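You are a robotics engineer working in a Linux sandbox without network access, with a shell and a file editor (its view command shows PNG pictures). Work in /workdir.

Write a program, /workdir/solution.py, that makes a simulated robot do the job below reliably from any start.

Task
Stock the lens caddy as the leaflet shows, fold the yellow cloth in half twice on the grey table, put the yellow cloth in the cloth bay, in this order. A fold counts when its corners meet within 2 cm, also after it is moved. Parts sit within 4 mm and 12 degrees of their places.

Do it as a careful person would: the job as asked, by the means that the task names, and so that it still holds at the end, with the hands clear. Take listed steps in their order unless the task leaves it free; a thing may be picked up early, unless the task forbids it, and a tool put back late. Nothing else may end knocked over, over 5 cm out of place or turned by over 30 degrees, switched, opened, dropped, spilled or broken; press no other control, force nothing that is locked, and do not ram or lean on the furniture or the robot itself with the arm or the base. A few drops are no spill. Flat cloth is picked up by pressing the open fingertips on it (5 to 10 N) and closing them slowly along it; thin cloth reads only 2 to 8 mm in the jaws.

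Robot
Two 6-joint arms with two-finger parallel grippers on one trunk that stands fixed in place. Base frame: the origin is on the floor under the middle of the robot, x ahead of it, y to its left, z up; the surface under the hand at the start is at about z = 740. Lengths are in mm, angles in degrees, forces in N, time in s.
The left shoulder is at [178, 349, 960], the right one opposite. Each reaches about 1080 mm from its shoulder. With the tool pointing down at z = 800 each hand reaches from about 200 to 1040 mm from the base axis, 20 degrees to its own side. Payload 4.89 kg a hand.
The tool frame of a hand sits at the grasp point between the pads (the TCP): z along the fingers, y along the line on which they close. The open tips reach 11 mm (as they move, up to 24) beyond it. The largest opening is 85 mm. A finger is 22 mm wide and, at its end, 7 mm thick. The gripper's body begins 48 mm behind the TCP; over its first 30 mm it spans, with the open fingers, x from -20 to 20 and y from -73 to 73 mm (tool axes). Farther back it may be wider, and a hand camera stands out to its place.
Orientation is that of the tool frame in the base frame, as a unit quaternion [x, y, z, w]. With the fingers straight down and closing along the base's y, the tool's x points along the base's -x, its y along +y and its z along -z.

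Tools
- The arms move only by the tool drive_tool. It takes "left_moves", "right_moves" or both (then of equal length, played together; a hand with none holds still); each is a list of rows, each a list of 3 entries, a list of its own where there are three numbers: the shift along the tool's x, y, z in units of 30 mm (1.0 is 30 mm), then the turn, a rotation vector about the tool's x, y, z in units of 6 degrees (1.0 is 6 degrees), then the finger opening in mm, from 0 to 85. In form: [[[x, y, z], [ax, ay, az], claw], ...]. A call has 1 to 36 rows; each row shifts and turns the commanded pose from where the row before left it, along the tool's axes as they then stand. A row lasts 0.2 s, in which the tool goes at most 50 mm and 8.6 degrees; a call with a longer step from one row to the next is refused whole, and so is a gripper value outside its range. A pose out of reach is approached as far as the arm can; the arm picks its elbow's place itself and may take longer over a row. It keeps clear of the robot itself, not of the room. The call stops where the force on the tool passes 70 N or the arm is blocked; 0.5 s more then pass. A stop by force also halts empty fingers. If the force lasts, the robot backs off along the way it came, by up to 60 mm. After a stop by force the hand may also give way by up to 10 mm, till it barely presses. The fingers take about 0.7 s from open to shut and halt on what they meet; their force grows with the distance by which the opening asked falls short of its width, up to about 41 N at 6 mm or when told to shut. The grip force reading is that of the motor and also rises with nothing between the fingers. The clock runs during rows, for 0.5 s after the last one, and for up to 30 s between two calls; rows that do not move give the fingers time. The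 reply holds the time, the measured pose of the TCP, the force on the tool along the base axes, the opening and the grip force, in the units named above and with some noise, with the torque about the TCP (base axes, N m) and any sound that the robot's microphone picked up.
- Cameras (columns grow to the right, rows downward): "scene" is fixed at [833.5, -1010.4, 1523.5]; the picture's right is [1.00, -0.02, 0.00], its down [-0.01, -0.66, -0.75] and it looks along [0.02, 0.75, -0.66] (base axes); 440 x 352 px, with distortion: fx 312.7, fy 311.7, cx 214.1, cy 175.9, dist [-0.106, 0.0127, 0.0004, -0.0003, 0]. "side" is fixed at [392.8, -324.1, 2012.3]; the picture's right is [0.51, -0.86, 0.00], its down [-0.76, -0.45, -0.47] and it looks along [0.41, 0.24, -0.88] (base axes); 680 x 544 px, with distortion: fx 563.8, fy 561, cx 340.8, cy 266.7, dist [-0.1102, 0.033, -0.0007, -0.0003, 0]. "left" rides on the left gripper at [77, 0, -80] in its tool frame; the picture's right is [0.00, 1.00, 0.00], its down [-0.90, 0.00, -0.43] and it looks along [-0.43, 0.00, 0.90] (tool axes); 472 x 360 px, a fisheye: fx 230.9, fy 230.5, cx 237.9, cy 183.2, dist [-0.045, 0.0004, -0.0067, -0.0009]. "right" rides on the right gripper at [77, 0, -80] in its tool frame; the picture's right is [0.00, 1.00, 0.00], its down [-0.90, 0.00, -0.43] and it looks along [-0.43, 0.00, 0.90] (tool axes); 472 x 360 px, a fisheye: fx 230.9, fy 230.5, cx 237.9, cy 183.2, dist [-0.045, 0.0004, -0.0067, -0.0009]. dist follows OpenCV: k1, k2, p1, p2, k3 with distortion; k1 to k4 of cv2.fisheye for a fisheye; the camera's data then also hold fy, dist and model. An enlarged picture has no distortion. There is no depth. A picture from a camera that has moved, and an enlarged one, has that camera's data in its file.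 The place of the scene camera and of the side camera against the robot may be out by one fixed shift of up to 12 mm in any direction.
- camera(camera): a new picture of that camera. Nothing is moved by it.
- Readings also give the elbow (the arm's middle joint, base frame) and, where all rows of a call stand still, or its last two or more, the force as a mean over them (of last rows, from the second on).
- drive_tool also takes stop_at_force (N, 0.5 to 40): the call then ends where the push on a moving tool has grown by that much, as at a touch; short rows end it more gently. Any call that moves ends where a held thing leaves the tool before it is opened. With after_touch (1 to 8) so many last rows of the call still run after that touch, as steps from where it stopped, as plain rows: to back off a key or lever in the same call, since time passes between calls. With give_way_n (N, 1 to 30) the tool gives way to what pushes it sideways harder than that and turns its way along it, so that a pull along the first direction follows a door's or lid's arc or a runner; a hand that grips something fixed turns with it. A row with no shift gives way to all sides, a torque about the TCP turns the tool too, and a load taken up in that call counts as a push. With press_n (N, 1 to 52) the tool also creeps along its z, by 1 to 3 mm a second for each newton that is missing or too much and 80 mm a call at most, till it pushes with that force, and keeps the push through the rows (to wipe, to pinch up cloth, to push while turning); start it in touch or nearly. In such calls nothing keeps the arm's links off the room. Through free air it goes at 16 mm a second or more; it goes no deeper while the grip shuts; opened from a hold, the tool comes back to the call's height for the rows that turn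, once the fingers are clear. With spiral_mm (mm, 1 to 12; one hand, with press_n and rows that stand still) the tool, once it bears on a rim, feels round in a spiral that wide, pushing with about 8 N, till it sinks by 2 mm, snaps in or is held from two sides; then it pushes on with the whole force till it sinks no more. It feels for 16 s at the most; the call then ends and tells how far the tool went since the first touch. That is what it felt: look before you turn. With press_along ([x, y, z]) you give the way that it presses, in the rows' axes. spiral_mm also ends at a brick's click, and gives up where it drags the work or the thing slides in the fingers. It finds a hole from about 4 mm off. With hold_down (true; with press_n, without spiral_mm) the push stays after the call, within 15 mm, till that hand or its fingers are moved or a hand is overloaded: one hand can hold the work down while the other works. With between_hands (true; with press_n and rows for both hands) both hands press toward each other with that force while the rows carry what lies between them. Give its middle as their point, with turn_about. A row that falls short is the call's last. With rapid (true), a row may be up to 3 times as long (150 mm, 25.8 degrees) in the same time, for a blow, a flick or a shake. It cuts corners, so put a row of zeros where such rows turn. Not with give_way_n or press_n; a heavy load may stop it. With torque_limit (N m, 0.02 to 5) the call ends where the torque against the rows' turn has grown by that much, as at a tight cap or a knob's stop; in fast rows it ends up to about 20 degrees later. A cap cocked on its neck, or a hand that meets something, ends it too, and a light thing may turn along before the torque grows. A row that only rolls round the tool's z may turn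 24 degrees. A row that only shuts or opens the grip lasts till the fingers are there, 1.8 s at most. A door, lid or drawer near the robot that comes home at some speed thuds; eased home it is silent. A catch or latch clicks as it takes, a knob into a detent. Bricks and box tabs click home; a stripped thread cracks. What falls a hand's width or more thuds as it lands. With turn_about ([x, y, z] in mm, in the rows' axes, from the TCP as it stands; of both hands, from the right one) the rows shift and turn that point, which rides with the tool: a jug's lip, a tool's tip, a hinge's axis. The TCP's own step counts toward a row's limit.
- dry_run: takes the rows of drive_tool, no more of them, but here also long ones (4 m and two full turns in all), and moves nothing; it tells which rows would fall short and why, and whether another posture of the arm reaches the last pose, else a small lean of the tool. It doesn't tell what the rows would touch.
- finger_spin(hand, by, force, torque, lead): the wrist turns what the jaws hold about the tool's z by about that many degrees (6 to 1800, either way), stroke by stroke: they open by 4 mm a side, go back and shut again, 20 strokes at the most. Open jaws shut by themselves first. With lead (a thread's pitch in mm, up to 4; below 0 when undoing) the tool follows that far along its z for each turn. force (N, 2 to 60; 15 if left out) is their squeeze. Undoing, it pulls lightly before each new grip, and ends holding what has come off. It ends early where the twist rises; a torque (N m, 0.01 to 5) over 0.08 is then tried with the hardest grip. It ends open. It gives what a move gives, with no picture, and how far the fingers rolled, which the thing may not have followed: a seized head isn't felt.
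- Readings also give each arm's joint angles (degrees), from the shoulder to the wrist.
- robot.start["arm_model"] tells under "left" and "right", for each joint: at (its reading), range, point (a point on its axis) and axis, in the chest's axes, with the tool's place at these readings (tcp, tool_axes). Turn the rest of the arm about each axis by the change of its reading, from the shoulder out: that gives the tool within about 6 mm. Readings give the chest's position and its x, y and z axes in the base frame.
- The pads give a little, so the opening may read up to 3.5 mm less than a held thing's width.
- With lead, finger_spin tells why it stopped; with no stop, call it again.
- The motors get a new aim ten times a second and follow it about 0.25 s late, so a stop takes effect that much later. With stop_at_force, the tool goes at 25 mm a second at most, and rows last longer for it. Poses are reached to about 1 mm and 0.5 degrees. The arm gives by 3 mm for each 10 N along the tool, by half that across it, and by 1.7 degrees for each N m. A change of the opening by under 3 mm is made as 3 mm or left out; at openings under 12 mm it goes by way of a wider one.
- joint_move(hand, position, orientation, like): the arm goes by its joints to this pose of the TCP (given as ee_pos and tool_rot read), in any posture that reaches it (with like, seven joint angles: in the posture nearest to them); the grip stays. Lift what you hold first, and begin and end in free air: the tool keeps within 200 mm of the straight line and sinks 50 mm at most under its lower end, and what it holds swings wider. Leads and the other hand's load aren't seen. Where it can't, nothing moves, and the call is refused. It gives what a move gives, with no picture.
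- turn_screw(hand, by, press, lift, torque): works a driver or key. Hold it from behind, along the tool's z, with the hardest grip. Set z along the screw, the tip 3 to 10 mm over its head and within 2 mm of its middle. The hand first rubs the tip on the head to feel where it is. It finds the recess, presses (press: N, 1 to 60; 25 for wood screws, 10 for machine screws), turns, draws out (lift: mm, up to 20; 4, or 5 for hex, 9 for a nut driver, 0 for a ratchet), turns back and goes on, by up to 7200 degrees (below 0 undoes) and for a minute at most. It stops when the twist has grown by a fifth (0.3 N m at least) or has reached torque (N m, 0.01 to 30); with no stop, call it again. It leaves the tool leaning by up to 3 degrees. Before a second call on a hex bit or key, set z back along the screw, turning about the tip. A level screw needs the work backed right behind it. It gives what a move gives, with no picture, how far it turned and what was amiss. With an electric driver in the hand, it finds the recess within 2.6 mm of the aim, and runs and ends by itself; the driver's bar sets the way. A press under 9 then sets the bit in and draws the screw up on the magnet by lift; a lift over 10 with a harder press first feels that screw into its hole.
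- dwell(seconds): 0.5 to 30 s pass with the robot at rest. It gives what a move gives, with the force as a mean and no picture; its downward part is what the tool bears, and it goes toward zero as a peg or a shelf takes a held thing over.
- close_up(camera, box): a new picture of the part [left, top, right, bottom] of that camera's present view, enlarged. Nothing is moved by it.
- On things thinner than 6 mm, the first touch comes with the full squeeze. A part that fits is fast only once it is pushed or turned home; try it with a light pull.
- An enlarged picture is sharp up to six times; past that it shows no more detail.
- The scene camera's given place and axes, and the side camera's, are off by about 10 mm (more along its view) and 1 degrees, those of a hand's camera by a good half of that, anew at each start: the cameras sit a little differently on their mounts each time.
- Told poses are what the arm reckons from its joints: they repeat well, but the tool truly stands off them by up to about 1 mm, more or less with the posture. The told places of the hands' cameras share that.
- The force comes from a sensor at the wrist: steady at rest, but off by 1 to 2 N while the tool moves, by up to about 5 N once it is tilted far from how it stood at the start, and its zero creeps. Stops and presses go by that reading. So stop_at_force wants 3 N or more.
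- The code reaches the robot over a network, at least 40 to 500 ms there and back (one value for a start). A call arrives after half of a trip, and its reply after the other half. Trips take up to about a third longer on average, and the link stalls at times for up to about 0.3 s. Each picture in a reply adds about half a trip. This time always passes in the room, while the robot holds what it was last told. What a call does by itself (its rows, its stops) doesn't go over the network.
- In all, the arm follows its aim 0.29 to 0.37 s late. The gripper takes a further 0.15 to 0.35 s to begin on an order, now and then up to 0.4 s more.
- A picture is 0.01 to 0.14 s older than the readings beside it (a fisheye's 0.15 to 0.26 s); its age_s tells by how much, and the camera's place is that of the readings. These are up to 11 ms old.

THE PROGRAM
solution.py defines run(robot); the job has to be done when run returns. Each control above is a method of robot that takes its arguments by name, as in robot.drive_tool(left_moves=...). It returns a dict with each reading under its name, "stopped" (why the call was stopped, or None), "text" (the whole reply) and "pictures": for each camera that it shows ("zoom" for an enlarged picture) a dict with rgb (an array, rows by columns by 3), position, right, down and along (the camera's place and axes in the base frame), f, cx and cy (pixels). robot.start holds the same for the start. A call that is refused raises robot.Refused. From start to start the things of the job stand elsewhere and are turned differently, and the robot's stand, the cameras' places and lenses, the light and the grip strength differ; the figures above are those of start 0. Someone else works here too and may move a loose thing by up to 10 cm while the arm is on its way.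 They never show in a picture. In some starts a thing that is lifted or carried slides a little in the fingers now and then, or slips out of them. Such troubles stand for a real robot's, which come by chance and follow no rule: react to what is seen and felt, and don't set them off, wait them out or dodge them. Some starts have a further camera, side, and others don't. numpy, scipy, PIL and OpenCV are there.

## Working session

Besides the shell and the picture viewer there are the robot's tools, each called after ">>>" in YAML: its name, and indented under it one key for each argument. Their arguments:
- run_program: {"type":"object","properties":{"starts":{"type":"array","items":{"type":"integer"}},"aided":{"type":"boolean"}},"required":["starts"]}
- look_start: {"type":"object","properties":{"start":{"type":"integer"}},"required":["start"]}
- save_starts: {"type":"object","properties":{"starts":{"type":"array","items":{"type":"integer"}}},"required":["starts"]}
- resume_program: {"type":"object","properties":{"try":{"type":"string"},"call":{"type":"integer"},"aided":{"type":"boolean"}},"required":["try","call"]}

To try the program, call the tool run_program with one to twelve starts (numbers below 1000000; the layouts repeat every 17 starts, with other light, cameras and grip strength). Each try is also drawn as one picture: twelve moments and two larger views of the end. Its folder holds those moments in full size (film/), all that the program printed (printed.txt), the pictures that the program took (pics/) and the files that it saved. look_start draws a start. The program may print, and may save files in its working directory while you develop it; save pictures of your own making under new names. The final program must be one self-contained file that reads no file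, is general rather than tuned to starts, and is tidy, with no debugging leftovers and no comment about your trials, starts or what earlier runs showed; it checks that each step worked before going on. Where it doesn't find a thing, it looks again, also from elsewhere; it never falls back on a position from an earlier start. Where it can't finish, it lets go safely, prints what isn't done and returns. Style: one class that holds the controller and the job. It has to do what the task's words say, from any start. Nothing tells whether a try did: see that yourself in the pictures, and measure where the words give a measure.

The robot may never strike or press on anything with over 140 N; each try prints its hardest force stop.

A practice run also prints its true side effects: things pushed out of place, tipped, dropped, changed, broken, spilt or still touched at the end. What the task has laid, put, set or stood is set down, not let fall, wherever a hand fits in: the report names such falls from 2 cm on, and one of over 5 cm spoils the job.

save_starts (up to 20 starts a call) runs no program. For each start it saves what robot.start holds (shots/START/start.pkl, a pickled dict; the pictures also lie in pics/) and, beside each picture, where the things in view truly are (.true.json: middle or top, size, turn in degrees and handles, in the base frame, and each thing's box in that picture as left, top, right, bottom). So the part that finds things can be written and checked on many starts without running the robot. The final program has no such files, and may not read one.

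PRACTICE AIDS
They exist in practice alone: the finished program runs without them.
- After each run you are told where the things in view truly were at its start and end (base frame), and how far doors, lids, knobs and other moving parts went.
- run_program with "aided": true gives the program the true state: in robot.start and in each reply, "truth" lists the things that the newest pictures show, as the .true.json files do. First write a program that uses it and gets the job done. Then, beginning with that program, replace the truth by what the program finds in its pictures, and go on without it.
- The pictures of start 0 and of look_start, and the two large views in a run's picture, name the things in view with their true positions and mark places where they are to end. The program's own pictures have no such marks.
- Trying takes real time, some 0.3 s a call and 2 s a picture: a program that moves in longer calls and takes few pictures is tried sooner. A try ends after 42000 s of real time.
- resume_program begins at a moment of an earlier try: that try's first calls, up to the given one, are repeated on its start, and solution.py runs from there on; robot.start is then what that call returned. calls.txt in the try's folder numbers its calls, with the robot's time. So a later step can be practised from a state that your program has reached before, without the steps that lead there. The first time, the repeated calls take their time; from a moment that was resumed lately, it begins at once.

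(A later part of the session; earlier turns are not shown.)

```bash
cd /workdir; cat src/72_edge.py; cat src/dev.py
```

```text
    # ---------------------------------------- taking the cloth at the table's edge

    def find_edge(self):
        """Measures where exactly the table's front edge runs."""
        points = np.linspace(-220, 220, 80)[:, None] * AROUND[1]
        outline = points, np.tile(AROUND[1], (len(points), 1)), {}
        shifts = np.arange(-16.0, 17.0)[:, None] * AROUND[0]
        self.park("left")
        self.opening["right"] = 85.0
        for lane in (-150, -300, 0):
            place = np.array([self.table[0][0], lane, TABLE_Z])
            pose = self.viewpoint("right", place + [90, 0, 0], 280, 0)
            if pose is not None and not self.travel("right", pose, rest=3):
                picture = self.look("right")
                scores = self.sweep(picture, lambda *_: outline, (place, Rotation.identity()), shifts, 1.0)
                body = place + shifts[scores.argmax()], Rotation.identity()
                body, quality = self.align(picture, lambda *_: outline, body, [2, 0, 0, 0, 0, 0])
                self.note("edge", body[0], self.table[0], quality, scores.max(), picture=picture, shape=lambda *_: outline, body=body)
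                if quality > 0.5:
                    self.table[0][0] = body[0][0]
                    return
        raise self.Unfinished("the table's edge was not made out")

    def slide(self, cloth, place, along, moves):
        """Presses one hand's open fingertips on the cloth, on both sides of a place, and slides it.

        moves are the places to which that one goes, each with the angle by which the cloth has then been turned.
        Tells whether the hand got there.
        """
        plans = []
        for hand, twist in product(HANDS, (90, -90)):
            yaw = self.wrap(self.heading(along) + twist, self.bearing(hand, place))
            for options in zip(*(self.pinch_options(to, yaw + angle, STRADDLE) for to, angle in [(place, 0), *moves])):
                twisted = abs(yaw + moves[-1][1] / 2 - self.bearing(hand, place))
                plans.append((options[0][0] + 3 * (hand == "left") + twisted / 60, hand, [pose for _, pose in options]))
        for cost, hand, way in sorted(plans, key=lambda plan: plan[0]):
            if all(any(self.allowed(hand, [(cost, pose)], (0, HOVER))) for pose in self.passed(way)):
                break
        else:
            return False
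        self.note("slide", hand, cost, *way)
        self.opening[hand] = STRADDLE
        if (not self.assemble({hand: self.raised(way[0], HOVER)})
                or self.go(hand, self.raised(way[0], 45), step=25.0, rest=2) or not self.unshifted(hand, cloth)):
            return False
        self.go(hand, self.raised(way[0], 20), step=15.0)
        self.go(hand, self.raised(way[0], 2), step=5.0, stop_at_force=3)
        self.drive({hand: self.still(hand, 4)}, press_n=9)
        self.cl("pressed")
        sunk = self.pose(hand)[2] - way[0][2]
        stopped = self.go(hand, *(self.raised(pose, sunk) for pose in way[1:]), step=8.0, rest=2, press_n=9)
        self.cl("slid")
        self.note("slid", self.pose(hand) - way[-1], self.now[hand + "_force"])
        self.go(hand, self.raised(self.pose(hand), 8), step=2.5)
        self.go(hand, self.raised(self.pose(hand), HOVER), step=25.0)
        return not stopped

    def draw_in(self, cloth, side):
        """Slides the cloth that hangs over the table's edge back onto it; returns the place near which it then lies."""
        place = cloth["middle"]
        end = place + [self.table[0][0] + 24 - cloth["outline"][:, 0].min(), 0, 0]
        return end if self.slide(cloth, place, side[0] - side[1], [(end, 0)]) else place

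    def best_lane(self, cloth, side, shape):
        """The y at which a side of the cloth can best be taken at the table's edge.

        shape is the cloth's outline as it will lie, from the middle of that side.
        """
        width = CLOTH / (2 if self.folds else 1)
        length, plan = (CLOTH, lambda lane: self.plan_fold(lane, width)) if self.folds < 2 else (width, self.plan_stow)
        shape = np.vstack([shape, self.footprint((TAB, width / 2 + 15), (length, width / 2 + 15))])
        shape[:, 0] = self.table[0][0] + np.maximum(shape[:, 0] - TAB, 40)
        costs = {lane: abs(lane - cloth["middle"][1]) / 12 + 2 * max(0, 20 - self.leeway(shape + [0, lane, 0]).min())
                 for lane in range(-300, 41, 20)}
        best = np.inf, side[:, 1].mean()
        for lane in sorted(costs, key=costs.get):
            if costs[lane] < best[0] and (self.folds < 2 or best[0] == np.inf):
                best = min(best, (costs[lane] + plan(lane)[0], lane))
        return best[1]

    def offer(self, cloth, side):
        """Slides the cloth till a side stands out over the table's edge, where the hands can best take it.

        Returns the place near which it then lies.
        """
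        angle = -self.heading(self.inward(cloth, side))
        # Pushed from its middle, a creased cloth can buckle; the next time it is drawn from nearer that side.
        share = 0.5 * (not self.folds and self.tries > 2 and abs(angle) < 15)
        place = cloth["middle"] + np.r_[share * (side.mean(0) - cloth["middle"][:2]), 0]
        outline = np.insert(cloth["outline"][::12] - place[:2], 2, 0, axis=1)
        back = self.turn(angle).apply(np.r_[place[:2] - side.mean(0), 0])
        lane = self.best_lane(cloth, side, back + self.turn(angle).apply(outline))
        end = np.array([self.table[0][0] - TAB - (self.folds == 2), lane, TABLE_Z]) + back
        moves = [(end, angle)]
        if abs(angle) > 15:
            swept = np.vstack([self.turn(part).apply(outline) for part in np.linspace(0, angle, 8)])
            spots = self.plane(self.table[0], self.table[1], 10.0, TABLE_Z).reshape(-1, 3)
            costs = (np.linalg.norm(spots - place, axis=1) + np.linalg.norm(spots - end, axis=1)) / 12
            spots, costs = spots[costs < costs.min() + 40], costs[costs < costs.min() + 40]
            spot = spots[np.argmin(costs + 2 * np.maximum(0, 8 - self.leeway(spots[:, None] + swept).min(1)))]
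            moves = [(spot, 0), (spot, angle), *moves]
        short, long = self.rectangle(cloth)
        along = long if np.linalg.norm(long) > 1.4 * np.linalg.norm(short) else side[0] - side[1]
        if not self.slide(cloth, place, along, moves):
            return cloth["middle"]
        self.open_heading += angle
        return end + cloth["middle"] - place

    def face_pose(self, hand, flat, place, heading=0.0, swing=0.0, tilt=0.0, opening=0.0):
        """The pose that has the lower fingertip at a place.

        flat is the tool's rotation as it clamps a cloth that lies straight ahead. From there it is tilted
        about the line on which it closes, swung further over, and turned to a heading.
        """
        across = flat.inv().apply(AROUND[1])
        tip = np.array([0, -np.sign(flat.apply(AROUND[1])[0]) * opening / 2, self.tip_length(opening)])
        tip += 11 * abs(across[2]) * self.unit(UP - across[2] * across)
        tilted = flat * Rotation.from_euler("y", tilt, degrees=True)
        rotation = Rotation.from_euler("ZY", [heading, -swing], degrees=True) * tilted
        return self.pose_of(hand, place - rotation.apply(tip), rotation)

    def clamp_options(self, hand, y, sides):
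        """Costs and poses at which a hand clamps the cloth at the table's edge, its camera on one of these sides."""
        options, place = [], np.array([self.table[0][0] - GAP, y, TABLE_Z + 10])
        for side, lean, tilt in product(sides, (42, 38, 34), range(-30, 31, 10)):
            flat = Rotation.from_euler("YX", [-lean, tilt], degrees=True) * self.attitude([0, 0, 0, -90 * side, 0, 0])
            if self.fits(hand, self.face_pose(hand, flat, place - [35, 0, 45], opening=85.0)):
                cost = (42 - lean) ** 2 / 4 + abs(tilt) / 3 + tilt ** 2 / 100
                options.append((cost, self.face_pose(hand, flat, place)))
        return options

    def face_stance(self, flats, middle, heading, swing, span, give=24):
        """The cost and the poses of holding the clamped cloth in this way; the hands may give by some degrees."""
        options = {}
        for hand, flat in flats.items():
            place = middle + self.turn(heading).apply([0, SIDE[hand] * span / 2, 0])
            options[hand] = [(abs(more) / 3 + abs(tilt), self.face_pose(hand, flat, place, heading, swing + more, tilt))
                             for more, tilt in product(range(-give, give + 1, 6), repeat=2)]
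        return self.easiest(options)

    def route(self, flats, stations, span):
        """The costs and the poses of holding the clamped cloth on its way from the first station through the others."""
        return [self.face_stance(flats, at[:3], *at[3:], span) for at in self.stages(stations)]

    def carry(self, *stations, **options):
        """Takes the clamped cloth through stations of middle, heading and swing; tells whether it got there."""
        ways = [poses for _, poses in self.route(self.clamped, (self.station, *stations), self.span)]
        if None in ways:
            self.note("NO FACE STANCE", stations)
            return False
        self.station = stations[-1]
        stopped = self.move({hand: [way[hand] for way in ways] for hand in self.clamped}, **options)
        return not stopped and self.holds_cloth()

    def stations(self, way, origin, heading=0.0):
        """The stations of a way that is given as steps ahead and up, and swings, from a place and along a heading."""
        return [(origin + self.turn(heading).apply([ahead, 0, up]), heading, swing) for ahead, up, swing in way]

    def work_jaws(self, openings):
        """Takes the clamping jaws through these openings while their lower fingertips stay at their places."""
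        rows = {}
        for hand, flat in self.clamped.items():
            lower = -np.sign(flat.apply(AROUND[1])[0])
            tips = np.array([[0, lower * opening / 2, self.tip_length(opening)]
                             for opening in [self.opening[hand], *openings]])
            rows[hand] = [[(-step / 30).tolist(), [0, 0, 0], float(opening)]
                          for step, opening in zip(np.diff(tips, axis=0), openings)]
            self.opening[hand] = float(openings[-1])
        self.drive(rows)

    def at_edge(self, flats, lanes, *steps):
        """The open hands' ways, each at its y, through steps ahead of the table's edge and up from it."""
        edge = np.array([self.table[0][0], 0, TABLE_Z])
        return {hand: [self.face_pose(hand, flat, edge + [ahead, lanes[hand], up], opening=85.0) for ahead, up in steps]
                for hand, flat in flats.items()}

    def approach(self, flats, lanes):
        """Brings the open hands before the cloth at the table's edge; tells whether they got there."""
        self.opening.update({hand: 85.0 for hand in flats})
        return (self.assemble({hand: way[0] for hand, way in self.at_edge(flats, lanes, (-35, 70)).items()})
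                and not self.move(self.at_edge(flats, lanes, (-35, 10)), step=25.0, rest=2))

    def clamp(self, flats, lanes):
        """Shuts the jaws across the cloth where it stands out over the table's edge.

        The lower finger comes up from below. Tells whether they hold it.
        """
        if (self.move(self.at_edge(flats, lanes, (-35, -UNDER), (-12, -UNDER)), step=12.0)
                or self.move(self.at_edge(flats, lanes, (-GAP, -UNDER)), step=4.0, rest=1, stop_at_force=6)
                or self.move(self.at_edge(flats, lanes, (-GAP, GAP)), step=5.0, rest=1, stop_at_force=6)):
            self.move(self.at_edge(flats, lanes, (-35, -UNDER), (-35, 70)), step=15.0)
            return False
        self.dev_peek("risen")
        self.clamped = flats
        self.station = np.array([self.table[0][0] - GAP, np.mean(list(lanes.values())), TABLE_Z + GAP]), 0.0, 0.0
        self.span = np.ptp(list(lanes.values()))
        self.work_jaws(np.r_[np.arange(77, 20, -8), 15, 9, np.zeros(7)])
        self.dev_peek("shut")
        self.note("clamped", self.folds, *[x for hand in flats for x in (hand, self.width(hand), self.now[hand + "_grip_force"], self.now[hand + "_force"])])
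        if not self.holds_cloth():
            self.unclamp(32)
        return bool(self.clamped)

    def unclamp(self, back):
        """Opens the clamping jaws and draws the lower fingers from under the cloth, this far back and then up."""
        self.work_jaws([0, 8, 14, 20, 20, 20])
        self.dev_peek("opened")
        hands, self.clamped = list(self.clamped), {}
        way = self.turn(self.station[1]).apply([-back, 0, 0])
        self.move({hand: [self.pose(hand) + np.r_[way + (36 - back) * UP, 0, 0, 0]] for hand in hands}, step=4.0)
        self.dev_peek("drawn")
        self.move({hand: [self.raised(self.pose(hand), HOVER)] for hand in hands}, step=20.0)

    # DEV ONLY
    logf = None
    count = 0
    def note(self, *a, picture=None, shape=None, body=None, image=None, marks=None):
        import time
        if Job.logf is None:
            Job.logf = open("log.txt", "w"); Job.t0 = time.time()
        def f(x):
            if isinstance(x, (float, np.floating)): return "%.2f" % x
            if isinstance(x, np.ndarray): return str(np.round(x.astype(float), 1).tolist()).replace(" ", "")
            return str(x)
        tag = ""
        if picture is not None or image is not None:
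            Job.count += 1; tag = "n%03d" % Job.count
            im = image if image is not None else picture["rgb"].copy()
            im = np.ascontiguousarray(im)
            if shape is not None and body is not None:
                pts, _, _ = shape(picture, body)
                for u in self.project(picture, body[0] + body[1].apply(pts)):
                    if np.abs(u).max() < 5000: cv2.circle(im, (int(u[0] * 16), int(u[1] * 16)), 10, (255, 0, 255), -1, cv2.LINE_AA, 4)
            if marks is not None:
                for u in self.project(picture, np.asarray(marks, float).reshape(-1, 3)):
                    if np.abs(u).max() < 5000: cv2.circle(im, (int(u[0]), int(u[1])), 3, (255, 0, 0), 1)
            cv2.imwrite(tag + "_" + str(a[0]).replace(" ", "_")[:20] + ".jpg", im[..., ::-1], [1, 92])
        print("%5.0f %6.1f c%d" % (time.time() - Job.t0, self.now["time_s"], getattr(self.robot, "calls", 0)), tag, *map(f, a), file=Job.logf, flush=True)
    def keep(self, name, data):
        import pickle
        def slim(x):
            if isinstance(x, dict): return {k: slim(v) for k, v in x.items() if k not in ("tone", "hsv", "open") and not isinstance(k, tuple)}
            if isinstance(x, (list, tuple)): return [slim(v) for v in x]
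            return x
        Job.count += 1
        pickle.dump(slim(data), open("k%03d_%s.pkl" % (Job.count, name), "wb"))
    def truth(self, name):
        return getattr(self.robot, "seen", {}).get(name)


class Counted:
    def __init__(s, r):
        s.r, s.calls, s.start, s.Refused, s.seen = r, 0, r.start, r.Refused, {}
        s.take(r.start)
    def take(s, out):
        for t in out.get("truth") or []:
            old = s.seen.get(t["name"])
            if old and t["name"] == "lens caddy" and getattr(s, "job", None) and (np.abs(np.subtract(t["centre"], old["centre"])).max() > 0.9 or abs(t["yaw"] - old["yaw"]) > 0.9):
                s.job.note("CADDY MOVED", np.subtract(t["centre"], old["centre"]), t["yaw"] - old["yaw"], *[np.array(out.get(h + k, [0])) for h in HANDS for k in ("_ee_pos", "_gripper_width", "_force")])
            s.seen[t["name"]] = t
    def __getattr__(s, k):
        def call(**kw):
            s.calls += 1; out = getattr(s.r, k)(**kw); s.take(out); return out
        return call



def _cl(s, tag=''):
    c = s.truth('yellow cloth')
    if not c: return None
    q = np.array(c['own_corners'])
    s.note('CL', tag, q.astype(int).tolist(), c['top_z'], c['lies_open'], 'sides', np.linalg.norm(q - np.roll(q, 1, 0), axis=1).round(), 'diag', np.linalg.norm(q[:2] - q[2:], axis=1).round())
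    return q
def _shot(s, tag, centre, size=420, cams=('scene', 'side')):
    for cam in cams:
        c = s.robot.start['pictures'].get(cam)
        if c is None: continue
        c = s.mounted(c, np.zeros(6)); u = s.project(c, np.array(centre, float)); k = size / 2 * c['f'] / np.linalg.norm(centre - c['eye'])
        H, W = c['rgb'].shape[:2]
        try: r = s.robot.close_up(camera=cam, box=[int(max(0, u[0] - k)), int(max(0, u[1] - k)), int(min(W, u[0] + k)), int(min(H, u[1] + k))])
        except s.robot.Refused: continue
        s.note(tag + '_' + cam, image=r['pictures']['zoom']['rgb'])
def _hang(s): s.cl('hang'); s.note('widths', s.width('left'), s.width('right')); return True
Job.cl, Job.shot, Job.dev_hang, Job.dev_laid = _cl, _shot, _hang, lambda s: s.cl('laid')
def _setup(s):
    tb = s.truth('grey table'); tc = np.array(tb.get('top', tb.get('centre')))[:2]
    s.table = np.array([tc - [242, 585], tc + [242, 585]]); cd = s.truth('lens caddy')
    s.caddy = np.r_[cd['centre'][:2], TABLE_Z], s.turn(cd['yaw'])
    s.parts = {n: (np.r_[s.truth(n)['centre'][:2], TABLE_Z], Rotation.identity()) for n in PARTS if s.truth(n)}
    s.leaflet = np.r_[tc + [47, -370], TABLE_Z]; s.map_room()
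Job.dev_setup = _setup
def _tq(s): return np.array(s.truth('yellow cloth')['own_corners'], float)
def _shake(s, way, amp, n, rows=1):
    out = {}
    for h in s.pinched:
        d = s.attitude(s.pose(h)).inv().apply(np.array(way, float) * amp) / 30
        row = lambda k: [(k * d / rows).tolist(), [0, 0, 0], 0.0]
        out[h] = [row(.5)] * rows + ([row(-1)] * rows + [row(1)] * rows) * n + [row(-.5)] * rows + [row(0)] * 6
    s.drive(out, rapid=True)
def _flip(s):
    s.facing += 180; s.pinched = {h: (-side, tw - 180, p) for h, (side, tw, p) in s.pinched.items()}
def _view(s, tag):
    c = s.see_cloth(np.array(s.truth('yellow cloth')['centre'])); return c, s.cl('STATE ' + tag)
Job.tq, Job.dev_shake, Job.dev_flip, Job.view = _tq, _shake, _flip, _view
KEEP = 'pinched facing opening mount skews grey table caddy parts stocked free clutter heap'.split()
def _save(s, **more):
    s.now = s.robot.dwell(seconds=0.5)
    import pickle
    pickle.dump({**{k: getattr(s, k) for k in KEEP}, **more}, open('state_%.1f.pkl' % s.now['time_s'], 'wb')); s.note('SAVED')
def _load(s):
    import pickle, glob
    fs = sorted(f for dt in (0, -.1, -.2, -.3, -.4, -.5, -.6, -.7, -.8, -.9, -1.0) for f in glob.glob('/workdir/runs/*_start%d/state_%.1f.pkl' % (s.S, s.robot.t0 + dt)))
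    if not fs: return False
    for k, v in pickle.load(open(fs[-1], 'rb')).items(): setattr(s, k, v)
    s.note('LOADED', fs[-1]); return True
Job.save, Job.load = _save, _load
def _free(s, corners):
    q = s.cl('look'); s.note('free corners', *corners, 'err', *[(q[np.linalg.norm(q[:, :2] - c, axis=1).argmin()] - np.r_[c, 740]) for c in corners])
Job.dev_free = _free
Job.dev_tag = ''
def _trust(s, corner):
    return int(np.linalg.norm(s.tq()[:, :2] - corner['place'], axis=1).min()) if s.truth('yellow cloth') else -1
Job.dev_trust = _trust
def _pairs(s, tag):
    if not s.truth('yellow cloth'): return
    q = s.tq(); d = np.linalg.norm(q[:, None] - q, axis=-1)
    s.note('PAIRS', tag, 'ab %d cd %d | ad %d bc %d | ac %d bd %d' % (d[0, 1], d[2, 3], d[0, 3], d[1, 2], d[0, 2], d[1, 3]))
Job.pairs = _pairs
Job.dev_scoop, Job.dev_lever, Job.dev_limit = 55.0, 50.0, 1e9
Job.dev_late = lambda s: s.now['time_s'] > s.dev_limit
Job.dev_splay, Job.dev_iron, Job.dev_grip, Job.dev_step = 0.25, 3.0, (32.0, 10, 1), lambda s, step: step
def _held(s, name, picture, body, foot, upright):
    t = s.truth(name)
    if not t: return
    mid = s.height(name) / 2 * UP
    s.note('HELD', name, 'true-prior', np.array(t['centre']) - foot - upright.apply(mid), 'true-fit', np.array(t['centre']) - body[0] - body[1].apply(mid), 'tilt true', t.get('tilt'), 'prior', s.tilt((foot, upright)), 'fit', s.tilt(body))
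Job.dev_held = _held
Job.dev_press, Job.dev_speed, Job.dev_leans, Job.dev_aside, Job.dev_shots = 4, 8.0, (40, 35, 30), 15.0, ()
def _peek(s, tag):
    if tag in s.dev_shots or 'all' in s.dev_shots:
        for h in HANDS:
            if np.abs(s.pose(h) - HOME[h]).max() > 50:
                p = s.look(h); s.note(tag + '_' + h, image=p['rgb']); mid = s.tips(h)
        s.shot(tag, mid + [40, 0, 0], 380, ('scene',))
    s.cl(tag); s.pairs(tag)
Job.dev_peek = _peek
def _side(s, side, flaws):
    if s.truth('yellow cloth'): s.note('SIDE', side, np.array(flaws), 'true', np.linalg.norm(s.tq()[None, :, :2] - side[:, None], axis=-1).min(1))
def _free(s, corners, misses, shifts):
    if not s.truth('yellow cloth'): return s.note('free corners', s.folds, 'blunt', np.array(misses), 'shifts', shifts)
    q = s.tq(); s.note('free corners', s.folds, 'blunt', np.array(misses), 'shifts', shifts, 'err', *[(q[np.argsort(np.linalg.norm(q[:, :2] - c, axis=1))[:1 + s.folds]] - np.r_[c, 740]) for c in corners])
Job.dev_side, Job.dev_free = _side, _free
```

```bash
cd /workdir; cat src/70_spread.py; grep -l "in bay" runs/04*/log.txt | while read f; do n=$(grep -c "in bay" $f); [ $n -gt 1 ] && echo $f $n; done
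```

```text
    # ------------------------------------------------------- spreading the cloth

    @staticmethod
    def footprint(*corners):
        """Points all over a shape that is symmetric about the x axis, from the corners of one half."""
        return np.array([[x, share * y, 0] for first, second in zip(corners, corners[1:])
                         for x, y in np.linspace(first, second, 6) for share in np.linspace(-1, 1, 7)])

    def corner_holds(self, cloth, pairs):
        """Places by which the crumpled cloth could be taken up, one each or else two, and how much they promise."""
        corners = self.vertices(cloth)
        for corner in corners:
            corner["used"] = any(np.linalg.norm(place[:2] - corner["place"]) < 60 for place in self.released)
        holds = [(0.12 + 0.3 * corner["trust"] - abs(corner["angle"] - 70) / 600 - 0.3 * corner["used"],
                  [corner["place"]]) for corner in corners]
        ends = [(corner, dict(place=end, trust=0.0, clean=0.0, used=False))
                for corner in corners for end in corner["ends"]]
        for one, other in [*combinations(corners, 2), *ends] if pairs else ():
            span = np.linalg.norm(one["place"] - other["place"])
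            straight = np.abs(self.mapped(cloth, "depth", np.linspace(one["place"], other["place"], 20))).max() < 16
            value = 0.2 * (one["trust"] + other["trust"]) + 0.15 * (one["clean"] + other["clean"])
            value += 0.25 * min(1.0, span / (CLOTH - 15)) - 0.6 * (one["used"] and other["used"])
            if span < 1.14 * CLOTH:
                value += 0.3 * one["trust"] * other["trust"] + 0.12 * straight
            if span > 135:
                holds.append((value, [one["place"], other["place"]]))
        self.note("corners", *[(c["place"].astype(int).tolist(), int(c["angle"]), round(float(c["clean"]), 1), round(float(c["trust"]), 1), self.dev_trust(c)) for c in corners])
        return holds

    def edge_holds(self, cloth):
        """The sides of a roughly square cloth as holds. The near one can't be drawn in over the table's edge."""
        return [(2 - 0.15 * min(3.0, self.flaw(cloth, side)) - 0.9 * (rank == 0), list(side))
                for rank, side in enumerate(self.sides(cloth))]

    def plan_hold(self, cloth, places):
        """The cost of pinching these places, the poses, and the heading behind which the cloth trails."""
        middle = np.mean(places, 0)
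        way = self.unit(middle - cloth["middle"][:2] + [12, 0])
        if len(places) == 1:
            choices = [{"right": places[0]}, {"left": places[0]}]
        else:
            line = self.unit(places[0] - places[1])
            way = way - (way @ line) * line
            choices = [dict(zip(HANDS, order)) for order in (places, places[::-1])
                       if (order[0] - order[1]) @ [0, 1] > -0.3 * np.linalg.norm(order[0] - order[1])]
        plans = []
        for choice in choices:
            options = {hand: self.corner_options(hand, cloth, place, 0.15 * self.unit(middle - place) - way)
                       for hand, place in choice.items()}
            cost, poses = self.easiest(options, (0, HOVER), ARM_GAP + PINCH / 2)
            if len(choice) > 1:
                cost += abs(self.wrap(self.heading(choice["left"] - choice["right"]) - 100)) / 4
                cost += 40 * (self.wrap(self.heading(choice["left"] - choice["right"]) - self.heading(way)) < 0)
            plans.append((cost + 30 * ("right" not in choice), poses, self.heading(way)))
        return min(plans, key=lambda plan: plan[0])

    def off_line(self, heading, wanted):
        """How far the line from the right hand to the left would be from a wanted one, at this heading."""
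        return abs(heading + self.wrap(90 * self.pinched["left"]["side"] + self.facing, 90) - self.facing - wanted)

    def lay_spread(self):
        """Lays the cloth that hangs between both hands, over the table's edge if they face that way."""
        span = self.hold()[1]
        if self.pinched["left"]["side"] > 0:
            return self.lay_over_edge(np.interp(span, [200, 280], [235, 200]), span / 2 + 35, WORKPLACE)
        return self.lay(CLOTH, span / 2 + 25, lambda heading: self.off_line(heading, 90) / 1.5)

    def shake_out(self, cloth):
        """Takes the cloth up by its best corners and lays it out anew; returns the place near which it then lies."""
        # Small, and no larger than before two hands last laid it: it is doubled up and has to hang from one corner.
        doubled = cloth["area"] < min(0.45, self.last_area + 0.04) or self.folds == 2
        holds = self.corner_holds(cloth, not doubled) + (self.edge_holds(cloth) if cloth["area"] > 0.75 else [])
        holds = [(value + self.chance.normal(0, 0.04), places) for value, places in holds]
        self.folds = self.tries = 0
        best, poses = -np.inf, None
        for value, places in sorted(holds, key=lambda hold: -hold[0]):
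            if value > best + 0.02:
                cost, *plan = self.plan_hold(cloth, places)
                self.note("hold", value, cost, *[place.round() for place in places])
                if value - cost / 400 > best:
                    best, (poses, heading), anchor = value - cost / 400, plan, np.mean(places, 0)
        if poses is None:
            raise self.Unfinished("the cloth lies out of reach")
        laid = False
        if self.pinch(cloth, poses, heading, PINCH, anchor if len(poses) > 1 else None):
            middle, span = self.hold()
            self.cl("taken")
            over = np.r_[(middle[:2] + cloth["middle"][:2]) / 2, TABLE_Z + 1.2 * CLOTH]
            if len(poses) == 1:
                laid = (self.bring((over, heading, 0), step=30.0)
                        and self.lay(1.3 * CLOTH, 20, lambda heading: abs(self.wrap(heading + 90)) / 3))
            else:
                square = min(heading + np.arange(-180, 181, 5), key=lambda heading: self.off_line(heading, 90))
                laid = (self.bring((over - 100 * UP, heading, span), (over, square, span), step=30.0, rest=3)
                        and self.stretch(1.36 * CLOTH) and self.dev_hang() and self.lay_spread())
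        if not self.pinched:
            return cloth["middle"]
        self.note("laid", laid, *[self.width(hand) for hand in self.pinched])
        if laid:
            self.released, self.missed = [self.tips(hand) for hand in self.pinched], []
            self.last_area = cloth["area"] if len(poses) > 1 else 0.0
        return self.unpinch(True) - self.turn(self.facing).apply([120 * laid, 0, 0])

    @staticmethod
    def rectangle(cloth):
        """The sides, as vectors, of the least rectangle round the cloth; the short one first."""
        corners = cv2.boxPoints(cv2.minAreaRect(cloth["outline"].astype(np.float32))).astype(float)
        return sorted(np.diff(corners[:3], axis=0), key=np.linalg.norm)

    def sides(self, cloth):
        """The sides between the cloth's four outermost points, the nearest first; each has its left end first."""
        short, long = (self.unit(way) for way in self.rectangle(cloth))
        reach = cloth["outline"] @ np.array([short - long, short + long, long - short, -long - short]).T
        corners = np.array([cloth["outline"][far > far.max() - 1.5].mean(0) for far in reach.T])
        sides = [side[np.argsort(-side[:, 1])] for side in np.stack([corners, np.roll(corners, 1, 0)], 1)]
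        return sorted(sides, key=lambda side: side[:, 0].mean())

    def inward(self, cloth, side):
        """The way that leads from a side straight into the cloth."""
        way = self.unit(side[0] - side[1])[::-1] * [1, -1]
        return way * np.sign(way @ (cloth["middle"][:2] - side[0]))

    @staticmethod
    def bluntness(points, corner, ways):
        """By how much the points near a corner fall short of the square one that they span along two outward ways."""
        reach = points[np.linalg.norm(points - corner, axis=1) < 45] @ np.transpose(ways)
        return reach.max(0).sum() - reach.sum(1).max()

    def flaw(self, cloth, side):
        """How unlike a flat edge of the cloth, with both corners out, a side is. Up to 1 it will do."""
        line, inward = np.linspace(*side, 41), self.inward(cloth, side)
        band = line[3:-3, None] + np.arange(7, 25, 2)[:, None] * inward
        raised = self.mapped(cloth, "height", band) - np.percentile(cloth["height"][cloth["depth"] > 10], 20)
        flaws = (abs(np.linalg.norm(side[0] - side[1]) - 0.985 * CLOTH) / 11,
                 max(self.bluntness(cloth["outline"], end, [-inward, self.unit(end - line[20])]) for end in side) / 14,
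                 np.percentile(raised, 80) / 5.5,
                 np.abs(self.mapped(cloth, "depth", line)).max() / 14,
                 np.percentile(self.mapped(cloth, "rough", band), 95) / 0.025)
        self.dev_side(side, flaws)
        return max(flaws)

    def curl(self, cloth, side):
        """How high the folded cloth stands at that end of a side where its own corners lie."""
        corner = side[np.argmax(side @ self.turn(self.open_heading).apply(AROUND[0])[:2])]
        near = np.linalg.norm(cloth["grid"][..., :2] - corner, axis=-1) < 18
        return np.median(cloth["height"][near & (cloth["depth"] > 0)])
```

```bash
cd /workdir; cat src/65_cloth_hands.py; cat e21.py; cat b.sh; cat t96.py
```

```text
    # -------------------------------------------------------- handling the cloth

    def pinch_options(self, place, yaw, opening, cost=0.0):
        """Costs and poses at which the open fingertips stand on both sides of a place, at any pitch."""
        options, place = [], np.r_[place[:2], self.ground(place)]
        for pitch in range(-40, 41, 8):
            pose = np.array([0, 0, 0, yaw, pitch, 0], float)
            touch = [np.clip(pitch / 2, -7, 7), 0, self.tip_length(opening) + 1.5]
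            pose[:3] = place - self.attitude(pose).apply(touch)
            options.append((cost + abs(pitch) / 6 + pitch ** 2 / 150, pose))
        return options

    def corner_options(self, hand, cloth, place, inward):
        """Pinches, at every yaw, as near to a place on the outline as can be; best with their ridge along a way inward.

        Both fingertips have to stand on the cloth unless it is bunched up between them.
        """
        spots = self.plane(place - 70, place + 70, 2.0, 0).reshape(-1, 3)
        spots = spots[(self.mapped(cloth, "depth", spots) > 7) & (spots[:, 0] > self.table[0][0] + 22)]
        bunched = self.mapped(cloth, "height", spots) > 9
        costs = np.linalg.norm(spots[:, :2] - place, axis=1) / 2
        costs += 0.7 * np.maximum(0, 14 - self.mapped(cloth, "depth", spots))
        costs += sum(25 * (np.linalg.norm(spots[:, :2] - miss[:2], axis=1) < 26) for miss in self.missed)
        low = self.clutter[self.clutter[:, 2] < TABLE_Z + CADDY_TOP]
        costs += 3 * np.maximum(0, 36 - np.linalg.norm(spots[:, None, :2] - low[:, :2], axis=-1).min(1))
        options = []
        for askew in range(-180, 180, 15) if len(spots) else ():
            yaw = self.wrap(self.heading(inward) + askew, self.bearing(hand, place))
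            pads = self.turn(yaw).apply([[0, PINCH / 2 + 3, 0], [0, -PINCH / 2 - 3, 0]])
            short = np.maximum(0, 7 - self.mapped(cloth, "depth", spots[:, None] + pads).min(1))
            total = costs + np.where(short < 3.5, 0.7 * short, np.where(bunched, 6.0, 100.0))
            cost = total.min() + 9 * np.sin(np.radians(askew)) ** 2 + abs(askew) / 30 + 4 * (askew != 0)
            options += self.pinch_options(spots[total.argmin()], yaw, PINCH, cost) if total.min() < 100 else []
        return options

    def unshifted(self, hand, cloth):
        """Whether a hand's camera shows the cloth where it was mapped."""
        picture = self.look(hand)
        yellow = self.coloured(picture, "yellow")
        # Where it is overexposed, the cloth looks as white as the table.
        picture["open"] *= yellow | (picture["rgb"][..., :2].min(-1) < 236)
        grid = self.plane(self.tips(hand) - 90, self.tips(hand) + 90, 3.0, TABLE_Z + 3)
        yellow, shown = self.share([picture], [yellow], grid)
        depth = self.mapped(cloth, "depth", grid)
        blur = np.percentile(cloth["height"][cloth["depth"] > 5], 95)
        inside, outside = (shown > 0) & (depth > 8 + blur / 2), (shown > 0) & (depth < -12 - 1.5 * blur)
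        wrong = np.sum(inside & (yellow < 0.5)) + np.sum(outside & (yellow > 0.5))
        self.note("unshifted", hand, wrong, inside.sum(), picture=picture if wrong > 20 else None)
        return wrong < 40 + 0.12 * inside.sum()

    def outside(self, hand, pose, middle, rise):
        """The pose raised, and drawn away from the middle between the hands as far as there is room."""
        away = np.r_[(pose[:2] - middle[:2]) / max(50.0, np.linalg.norm(pose[:2] - middle[:2])), 0, 0, 0, 0]
        options = [(-by, self.raised(pose, rise) + by * away) for by in (40, 20)]
        return next(self.allowed(hand, options, (0,)), (0, self.raised(pose, rise)))[1]

    def pinch(self, cloth, poses, heading, opening, anchor=None):
        """Pinches the cloth up with one hand or both, to draw it off along a heading; tells whether they hold it.

        While the jaws shut, the fingertips on the side of the anchor, a place, stand still.
        """
        across = self.turn(heading).apply([0, 1, 0])
        middle = np.mean([pose[:3] for pose in poses.values()], 0)
        self.opening.update({hand: opening for hand in poses})
        if not (self.assemble({hand: self.outside(hand, pose, middle, HOVER) for hand, pose in poses.items()})
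                and not self.move({hand: [self.raised(pose, 45)] for hand, pose in poses.items()}, step=25.0, rest=2)
                and all(self.unshifted(hand, cloth) for hand in poses)):
            return False
        self.move({hand: [self.raised(pose, 20)] for hand, pose in poses.items()}, step=15.0)
        self.move({hand: [self.raised(pose, 2)] for hand, pose in poses.items()}, step=5.0, stop_at_force=5)
        self.facing = heading
        for hand, pose in poses.items():
            inward = 0 * UP if anchor is None else self.unit(np.r_[anchor[:2] - self.tips(hand)[:2], 0])
            self.pinched[hand] = dict(side=np.sign((pose[:3] - middle) @ across), twist=pose[3] - heading,
                                      pitch=pose[4], slide=self.turn(-pose[3]).apply(inward) * [0, 1, 0])
        self.gather(np.r_[opening, opening, np.arange(opening - 5, 0, -5), 0, 0, 0], 7)
        self.note("pinched", *[x for hand in poses for x in (hand, self.pose(hand), self.pose(hand)[:3] - poses[hand][:3], self.width(hand))])
        self.move({hand: [self.raised(self.pose(hand), 15)] for hand in poses}, step=8.0)
        self.missed += [pose[:3] for hand, pose in poses.items() if not self.grips(hand)]
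        return self.holds_cloth()

    def gather(self, openings, press):
        """Takes the jaws through these openings with their tips pressed on the cloth, each hand along its slide."""
        rows = {}
        for hand, grip in self.pinched.items():
            pose = self.pose(hand)
            way = self.attitude(pose).inv().apply(self.turn(pose[3]).apply(grip["slide"]))
            changes = np.diff(openings, prepend=self.opening[hand])
            rows[hand] = [[(-way * change / 60).tolist(), [0, 0, 0], float(opening)]
                          for opening, change in zip(openings, changes)]
            self.opening[hand] = float(openings[-1])
        self.drive(rows, press_n=press)

    def grips(self, hand):
        return self.width(hand) > 0.6

    def holds_cloth(self):
        return all(self.grips(hand) for hand in self.pinched or self.clamped)

    def hold(self):
        """The middle between the pinching fingertips, and their span."""
        tips = np.array([self.tips(hand) for hand in self.pinched])
        return tips.mean(0), np.linalg.norm(tips[0] - tips[-1])

    def stance(self, middle, heading, span, grips=None):
        """The cost and the poses, leaning as little as they may, of holding the cloth in this way."""
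        options = {}
        for hand, grip in (grips or self.pinched).items():
            place = middle + self.turn(heading).apply([0, grip["side"] * span / 2, 0])
            wanted = heading + grip["twist"]
            yaw = np.clip(wanted, *(self.bearing(hand, place) + np.array([-145, 145])))
            sideways = 1.5 if place[2] > TABLE_Z + 35 else 6.0
            options[hand] = [(np.hypot(pitch - grip["pitch"], sideways * roll) / 3 + abs(wanted - yaw),
                              self.tips_at(place, yaw, pitch, roll))
                             for pitch, roll in LEANS if sideways * abs(roll) < 150]
        return self.easiest(options)

    @staticmethod
    def stages(stations):
        """The stations after the first, with more between them; closest together where things on the table are near."""
        stations, stages = [np.r_[station] for station in stations], []
        for first, second in zip(stations, stations[1:]):
            apart = 55 if min(first[2], second[2]) < TABLE_Z + CARRY else 170
            count = 1 + int(max(abs(second[3] - first[3]) / 25, np.linalg.norm(second[:3] - first[:3]) / apart))
            stages += list(np.linspace(first, second, count + 1)[1:])
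        return stages

    def bring(self, *stations, **options):
        """Carries the pinched cloth through stations of middle, heading and span; tells whether it got there."""
        middle, span = self.hold()
        stages = self.stages([(middle, self.facing, span), *stations])
        ways = [self.stance(at[:3], *at[3:])[1] for at in stages]
        if None in ways:
            self.note("NO STANCE", stations)
            return False
        stopped = self.move({hand: [way[hand] for way in ways] for hand in self.pinched}, **options)
        self.facing = stages[-1][3]
        if stopped:
            self.facing += np.mean([self.pose(hand)[3] - ways[-1][hand][3] for hand in self.pinched])
        return not stopped and self.holds_cloth()

    def stretch(self, most):
        """Draws the hands apart till the cloth between them is taut, and eases off a little."""
        middle, span = self.hold()
        poses = self.stance(middle, self.facing, most)[1]
        if poses is not None:
            self.move({hand: [pose] for hand, pose in poses.items()}, step=2.5, stop_at_force=3.5)
        middle, span = self.hold()
        self.note("stretched", span, self.now["left_force"], self.now["right_force"], self.width("left"), self.width("right"))
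        return self.holds_cloth() and self.bring((middle, self.facing, span - 8), step=10.0, rest=2)

    def plan_lay(self, footprint, path, ends, headings, aim):
        """The stations along which the hanging cloth is laid on a free part of the table, or None.

        The footprint and the path, as steps ahead and up, are given from where the hands' middle
        ends, with x along their heading. It ends at one of the ends, best with the cloth near the aim;
        headings rates each heading.
        """
        plans, span = [], self.hold()[1]
        for heading, awkward in headings.items():
            turn = self.turn(heading)
            room = self.leeway(ends[:, None] + turn.apply(footprint)).min(1)
            reach = np.linalg.norm(ends + turn.apply(footprint.mean(0)) - aim, axis=1)
            costs = 2 * np.maximum(0, 25 - room) + reach / 10 + awkward
            plans += [(costs[index], ends[index], heading) for index in np.argsort(costs)[:1 + 10 // len(headings)]]
        best = np.inf, None
        for cost, end, heading in sorted(plans, key=lambda plan: plan[0])[:10]:
            way = self.turn(heading).apply([1, 0, 0])
            stations = [(end + ahead * way + up * UP, heading, span) for ahead, up in path]
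            if cost < best[0]:
                cost += sum(self.stance(*station)[0] for station in (*stations[:2], stations[-1])) / 3
                best = min(best, (cost, stations), key=lambda plan: plan[0])
        self.note("lay plan", best[0], best[1] and best[1][-1])
        return best[1]

    def lay(self, depth, half_width, awkward):
        """Lays the cloth, which hangs this deep, out by drawing it along the table; tells whether that worked."""
        footprint = self.footprint((25, half_width), (-235, max(half_width, 85)), (-depth - DRAG, 20))
        path = [(-depth - DRAG, depth + 15), (-DRAG - 20, 35), (0, LOW)]
        ends = self.plane(self.table[0], self.table[1], 12.0, TABLE_Z).reshape(-1, 3)
        headings = {heading: awkward(heading) for heading in self.wrap(np.arange(0, 360, 15), self.facing)}
        stations = self.plan_lay(footprint, path, ends, headings, WORKPLACE)
        return (stations is not None and self.bring(stations[0], step=30.0, rest=6)
                and self.bring(*stations[1:], step=22.0, rest=2))

    def lay_over_edge(self, length, half_width, aim):
        """Lets the cloth hang down before the table and draws it in over the edge, which opens its hems.

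        Tells whether that went as planned.
        """
        reach = length + 25
        footprint = self.footprint((20, half_width), (-length, half_width))
        path = [(-reach - 70, length + 40), (-reach - 55, 40), (-reach, 26), (-45, 22), (0, LOW)]
        ends = self.plane(self.table[0], self.table[1], 20.0, TABLE_Z)[0] + [reach, 0, 0]
        stations = self.plan_lay(footprint, path, ends, {self.wrap(0.0, self.facing): 0}, aim)
        return (stations is not None and self.bring(stations[0], step=30.0, rest=3)
                and self.bring(*stations[1:], step=22.0, rest=2))

    def unpinch(self, smooth):
        """Sets the pinched cloth down, lowering it first if it still hangs, and lifts the hands off it.

        To smooth it, the fingertips press on it while they part, and come off it gently, as it is stretched then.
        Returns the place near which it lies.
        """
        (middle, span), hands = self.hold(), list(self.pinched)
        if middle[2] > self.ground(middle) + 30:
            places = self.plane(self.table[0], self.table[1], 20.0, TABLE_Z).reshape(-1, 3)
            far = np.linalg.norm(places - WORKPLACE, axis=1)
            place = places[np.argmax(np.minimum(self.leeway(places), 150) - far / 5)]
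            self.note("LOWERING", middle, place)
            self.bring((np.r_[place[:2], max(middle[2], TRAVEL_Z)], self.facing, span), step=25.0)
            self.bring((place + 18 * UP, self.facing, span), step=25.0)
        middle = self.hold()[0]
        if smooth:
            self.move({hand: [self.raised(self.pose(hand), self.ground(middle) + 4 - self.tips(hand)[2])]
                       for hand in hands}, step=5.0, stop_at_force=4)
            self.cl("touch")
            room = self.apart(np.array([[*self.tips(hand), 0] for hand in hands]), self.clutter)
            widest = np.clip(room - 16, 20, PINCH + 15)
            self.note("room", room)
            self.gather(np.r_[0, 0, 0, np.arange(12, widest - 3, 4.4), widest, widest, widest], 6)
            self.move({hand: [self.raised(self.pose(hand), 4)] for hand in hands}, step=0.6)
        else:
            self.jaws({hand: 30.0 for hand in hands}, 5)
        self.cl("opened")
        self.pinched = {}
        self.move({hand: [self.raised(self.pose(hand), 40)] for hand in hands}, step=10.0)
        self.move({hand: [self.outside(hand, self.pose(hand), middle, HOVER - 40)] for hand in hands}, step=25.0)
        return middle

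def main(s):
    import time
    t0 = time.time()
    Job.dev_late = lambda s: time.time() - t0 > 6600
    Job.dev_splay = 0.15
    def step(s, step):
        Job.dev_shots = ('shut', 'placed', 'drawn') if s.folds == 2 else ()
        if step.__name__ in ('fold', 'stow'): s.save()
    Job.dev_step = step
    KEEP.extend('folds open_heading leaflet'.split())
    s.prepare(); s.stock_caddy(); s.check_stock(); s.note('STOCKED', len(s.stocked), s.now['time_s'])
    for _ in range(5):
        try: s.fold_and_stow(); s.note('DONE'); s.pairs('DONE'); s.shot('done', s.in_caddy(BAY_MIDDLE), 300); s.check_stock(); break
        except Job.Unfinished as e: s.note('UNFINISHED', e)
        except Exception:
            import traceback; s.note('CRASH', traceback.format_exc())
            if s.pinched: s.unpinch(False)
            if s.clamped: s.give_up()
        if s.dev_late(): break
    s.clear_hands()
    s.note('END', s.undone())
#!/bin/bash
cd /workdir; cat cx.py ${1:-ex.py} > /tmp/m.py; ./build.sh /tmp/m.py
from replay import *
import sys
j=job('049_start98')
def load(f):
    d=pickle.load(open(f,'rb')); ps=d['p'] if isinstance(d['p'],list) else [d['p']]
    for p in ps:
        rgb=p['rgb'].astype(np.float32); p['open']=np.ones(rgb.shape[:2],np.float32)
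        s=rgb.reshape(-1,3); g=s[(np.ptp(s,axis=1)<0.2*s.max(1))&(s@[1,-1.84,1]>0)&(s.max(1)<250)]
        g=np.median(g[g.sum(1)>0.6*np.percentile(g.sum(1),90)],0) if len(g)>500 else np.full(3,150.)
        p['tone']=cv2.GaussianBlur(rgb,(0,0),0.7)/g.astype(np.float32); p['hsv']=cv2.cvtColor(p['tone'],cv2.COLOR_RGB2HSV)
    return d,ps
def twofold():
    out=[]
    for d in sorted(glob.glob('runs/04[678]_start*')):
        for f in sorted(glob.glob(d+'/k*_cloth.pkl')):
            t=pickle.load(open(f,'rb'))['t']
            if t:
                q=np.array(t['own_corners'],float); m=np.linalg.norm(q[:,None]-q,axis=-1).max()
                if m<45: out.append((f,m,q))
    return out
if __name__=='__main__':
    L=twofold(); pickle.dump(L,open('twofold.pkl','wb'))
    for f,m,q in L: print(f,round(m),(q-q[q[:,2].argmin()]).round().astype(int).tolist(), q[:,2].min())
```

```bash
cd /workdir; for f in runs/0[34]*/log.txt; do grep "STEP" $f | awk -v f=$f '{for(i=1;i<=NF;i++) if($i=="STEP") s=$(i+1); if (p=="stow" && s=="shake_out") print f, $0; p=s}'; done; ls runs | tail -30; ls runs/048_start*/ | head -40
```

```text
runs/043_start34/log.txt  5678 1156.3 c489  STEP shake_out 9 0.20
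runs/043_start35/log.txt  8929 1667.7 c706  STEP shake_out 9 0.21
runs/043_start36/log.txt  5904 1147.1 c486  STEP shake_out 9 0.25
runs/043_start41/log.txt  7140 1334.8 c559  STEP shake_out 9 0.29
runs/043_start44/log.txt  6278 1250.3 c585  STEP shake_out 9 0.22
runs/043_start46/log.txt  5017 1196.9 c582  STEP shake_out 9 0.26
runs/043_start51/log.txt  4867  981.0 c448  STEP shake_out 9 0.19
runs/046_start63/log.txt  4644 1110.8 c587  STEP shake_out 9 0.21
runs/046_start70/log.txt  4144 1020.5 c573  STEP shake_out 9 0.33
047_start78
047_start79
047_start80
047_start81
047_start82
047_start83
048_start84
048_start85
048_start86
048_start87
048_start88
048_start89
048_start90
048_start91
048_start92
048_start93
048_start94
048_start95
049_start100
049_start101
049_start102
049_start103
049_start104
049_start105
049_start106
049_start107
049_start96
049_start97
049_start98
049_start99
runs/048_start84/:
calls.txt
film
film.png
k160_cloth.pkl
k161_cloth.pkl
k162_cloth.pkl
k163_cloth.pkl
k164_cloth.pkl
k165_free.pkl
k167_free.pkl
k169_free.pkl
k171_free.pkl
k173_free.pkl
k175_free.pkl
k177_free.pkl
k179_free.pkl
k181_cloth.pkl
log.txt
n001_fit.jpg
n002_fit.jpg
n003_fit.jpg
n004_fit.jpg
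n005_fit.jpg
n006_again.jpg
n007_caddy.jpg
n008_fit.jpg
n009_fit.jpg
n010_fit.jpg
n011_held.jpg
n012_caddy.jpg
n013_held.jpg
n014_caddy.jpg
n015_held.jpg
n016_caddy.jpg
n017_seated.jpg
n018_fit.jpg
n019_fit.jpg
n020_fit.jpg
n021_held.jpg
```

```bash
cd /workdir; for s in 046_start63 046_start70 043_start51; do echo == $s; grep -E "STEP|PAIRS folds|laid|DONE|UNFIN|CADDY MOVED|in bay|pinched|NO STANCE" runs/$s/log.txt | sed -n '/STEP stow/,$p' | head -24 | cut -c1-200; done
```

```text
== 046_start63
 4283 1048.3 c553  STEP stow 9 0.27
 4644 1110.8 c587  PAIRS folds 2 ab 10 cd 6 | ad 5 bc 15 | ac 5 bd 13
 4644 1110.8 c587  STEP shake_out 9 0.21
 4706 1123.0 c593  pinched right [698.3,-216.5,766.6,-55.3,-0.2,0.0] [0.5,-0.2,2.2] 2.10
 4906 1140.2 c597  laid True 2.10
 5005 1159.1 c609  PAIRS folds 0 ab 11 cd 40 | ad 115 bc 86 | ac 84 bd 117
 5005 1159.1 c609  STEP shake_out 9 0.30
 5101 1181.0 c617  pinched left [695.7,-210.2,766.0,-184.7,-0.3,-0.1] [-0.9,-15.4,1.6] 1.60 right [714.8,-338.4,767.1,143.6,7.9,-0.1] [7.5,9.5,2.4] 2.30
 5340 1200.6 c623  laid True 1.60 2.30
 5436 1210.7 c628  UNFINISHED the cloth could not be folded neatly
== 046_start70
 3760  960.7 c537  STEP stow 9 0.27
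 4144 1020.5 c573  PAIRS folds 2 ab 174 cd 5 | ad 11 bc 172 | ac 14 bd 173
 4144 1020.5 c573  in bay [-139.3,-65.0] [55.5,70.0]
 4144 1020.5 c573  STEP shake_out 9 0.33
 4288 1043.3 c580  pinched right [843.2,110.4,771.6,73.2,16.3,-0.1] [0.2,1.0,2.2] 2.00
 4424 1057.5 c584  laid True 2.00
 4507 1076.6 c596  PAIRS folds 0 ab 163 cd 190 | ad 141 bc 180 | ac 331 bd 39
 4507 1076.6 c596  STEP shake_out 9 0.42
 4586 1093.4 c604  pinched left [564.5,-189.8,766.7,17.7,0.1,0.1] [5.1,-14.8,2.3] 2.30 right [594.7,-327.7,765.9,31.8,8.4,0.1] [-6.9,13.0,1.2] 2.00
 4757 1111.0 c610  laid True 2.00 2.00
 4864 1131.5 c623  PAIRS folds 0 ab 201 cd 233 | ad 112 bc 215 | ac 247 bd 281
 4864 1131.5 c623  STEP shake_out 9 0.76
 4931 1150.0 c631  pinched left [742.5,-121.6,766.1,112.8,-8.0,-0.6] [-12.8,-6.7,1.4] 2.00 right [589.8,-158.5,765.6,95.5,7.7,-0.3] [16.2,2.4,0.9] 2.00
 5126 1170.0 c637  laid True 2.00 2.00
 5200 1179.6 c642  UNFINISHED the cloth could not be folded neatly
== 043_start51
 4531  931.8 c428  STEP stow 8 0.27
 4616  951.3 c435  pinched left [753.3,-115.0,767.1,-0.0,0.1,0.5] [0.7,-0.3,4.4] 3.20
 4867  981.0 c448  PAIRS folds 2 ab 17 cd 30 | ad 2 bc 33 | ac 30 bd 17
 4867  981.0 c448  in bay [-22.2,-16.6] [0.0,0.0,23.0,32.2]
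 4867  981.0 c448  DONE
 4867  981.0 c448  STEP shake_out 9 0.19
 5005 1001.4 c455  pinched right [909.2,80.1,772.0,43.5,24.2,-0.2] [2.7,1.5,2.8] 2.00
 5193 1016.3 c459  laid True 2.00
 5281 1038.7 c471  PAIRS folds 0 ab 65 cd 100 | ad 229 bc 133 | ac 170 bd 215
 5281 1038.7 c471  STEP shake_out 9 0.40
 5348 1059.9 c479  pinched left [694.1,-116.3,765.4,-132.2,-0.3,-0.0] [10.1,-9.1,1.0] 2.00 right [762.9,-314.1,766.1,146.9,-0.2,-0.1] [5.1,7.1,1.7] 1.60
 5549 1079.2 c485  laid True 2.00 1.60
 5683 1105.3 c498  PAIRS folds 0 ab 34 cd 91 | ad 240 bc 147 | ac 179 bd 214
 5683 1105.3 c498  STEP shake_out 9 0.44
 5760 1120.0 c504  pinched right [799.6,-15.6,765.5,-62.7,-0.2,-0.3] [-0.3,0.2,1.1] 1.60
 5927 1136.9 c508  laid True 1.60
 6032 1156.7 c520  PAIRS folds 0 ab 54 cd 92 | ad 152 bc 202 | ac 155 bd 178
 6032 1156.7 c520  STEP shake_out 9 0.37
 6118 1178.6 c528  pinched left [756.9,-108.2,766.0,-177.1,0.0,0.1] [1.7,-15.2,1.6] 2.30 right [711.4,-286.4,766.1,151.9,0.1,0.0] [7.9,12.8,1.7] 2.00
 6340 1198.3 c534  laid True 2.30 2.00
 6481 1225.2 c547  PAIRS folds 0 ab 103 cd 73 | ad 250 bc 227 | ac 181 bd 296
 6481 1225.2 c547  STEP shake_out 9 0.54
 6590 1247.0 c555  pinched left [756.8,-36.7,765.3,-31.5,0.4,-0.0] [-6.5,-13.0,0.9] 2.00 right [749.7,-216.4,765.3,27.4,0.4,0.3] [-6.7,13.7,0.9] 6.40
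 6752 1265.1 c561  laid True 2.00 1.60
```

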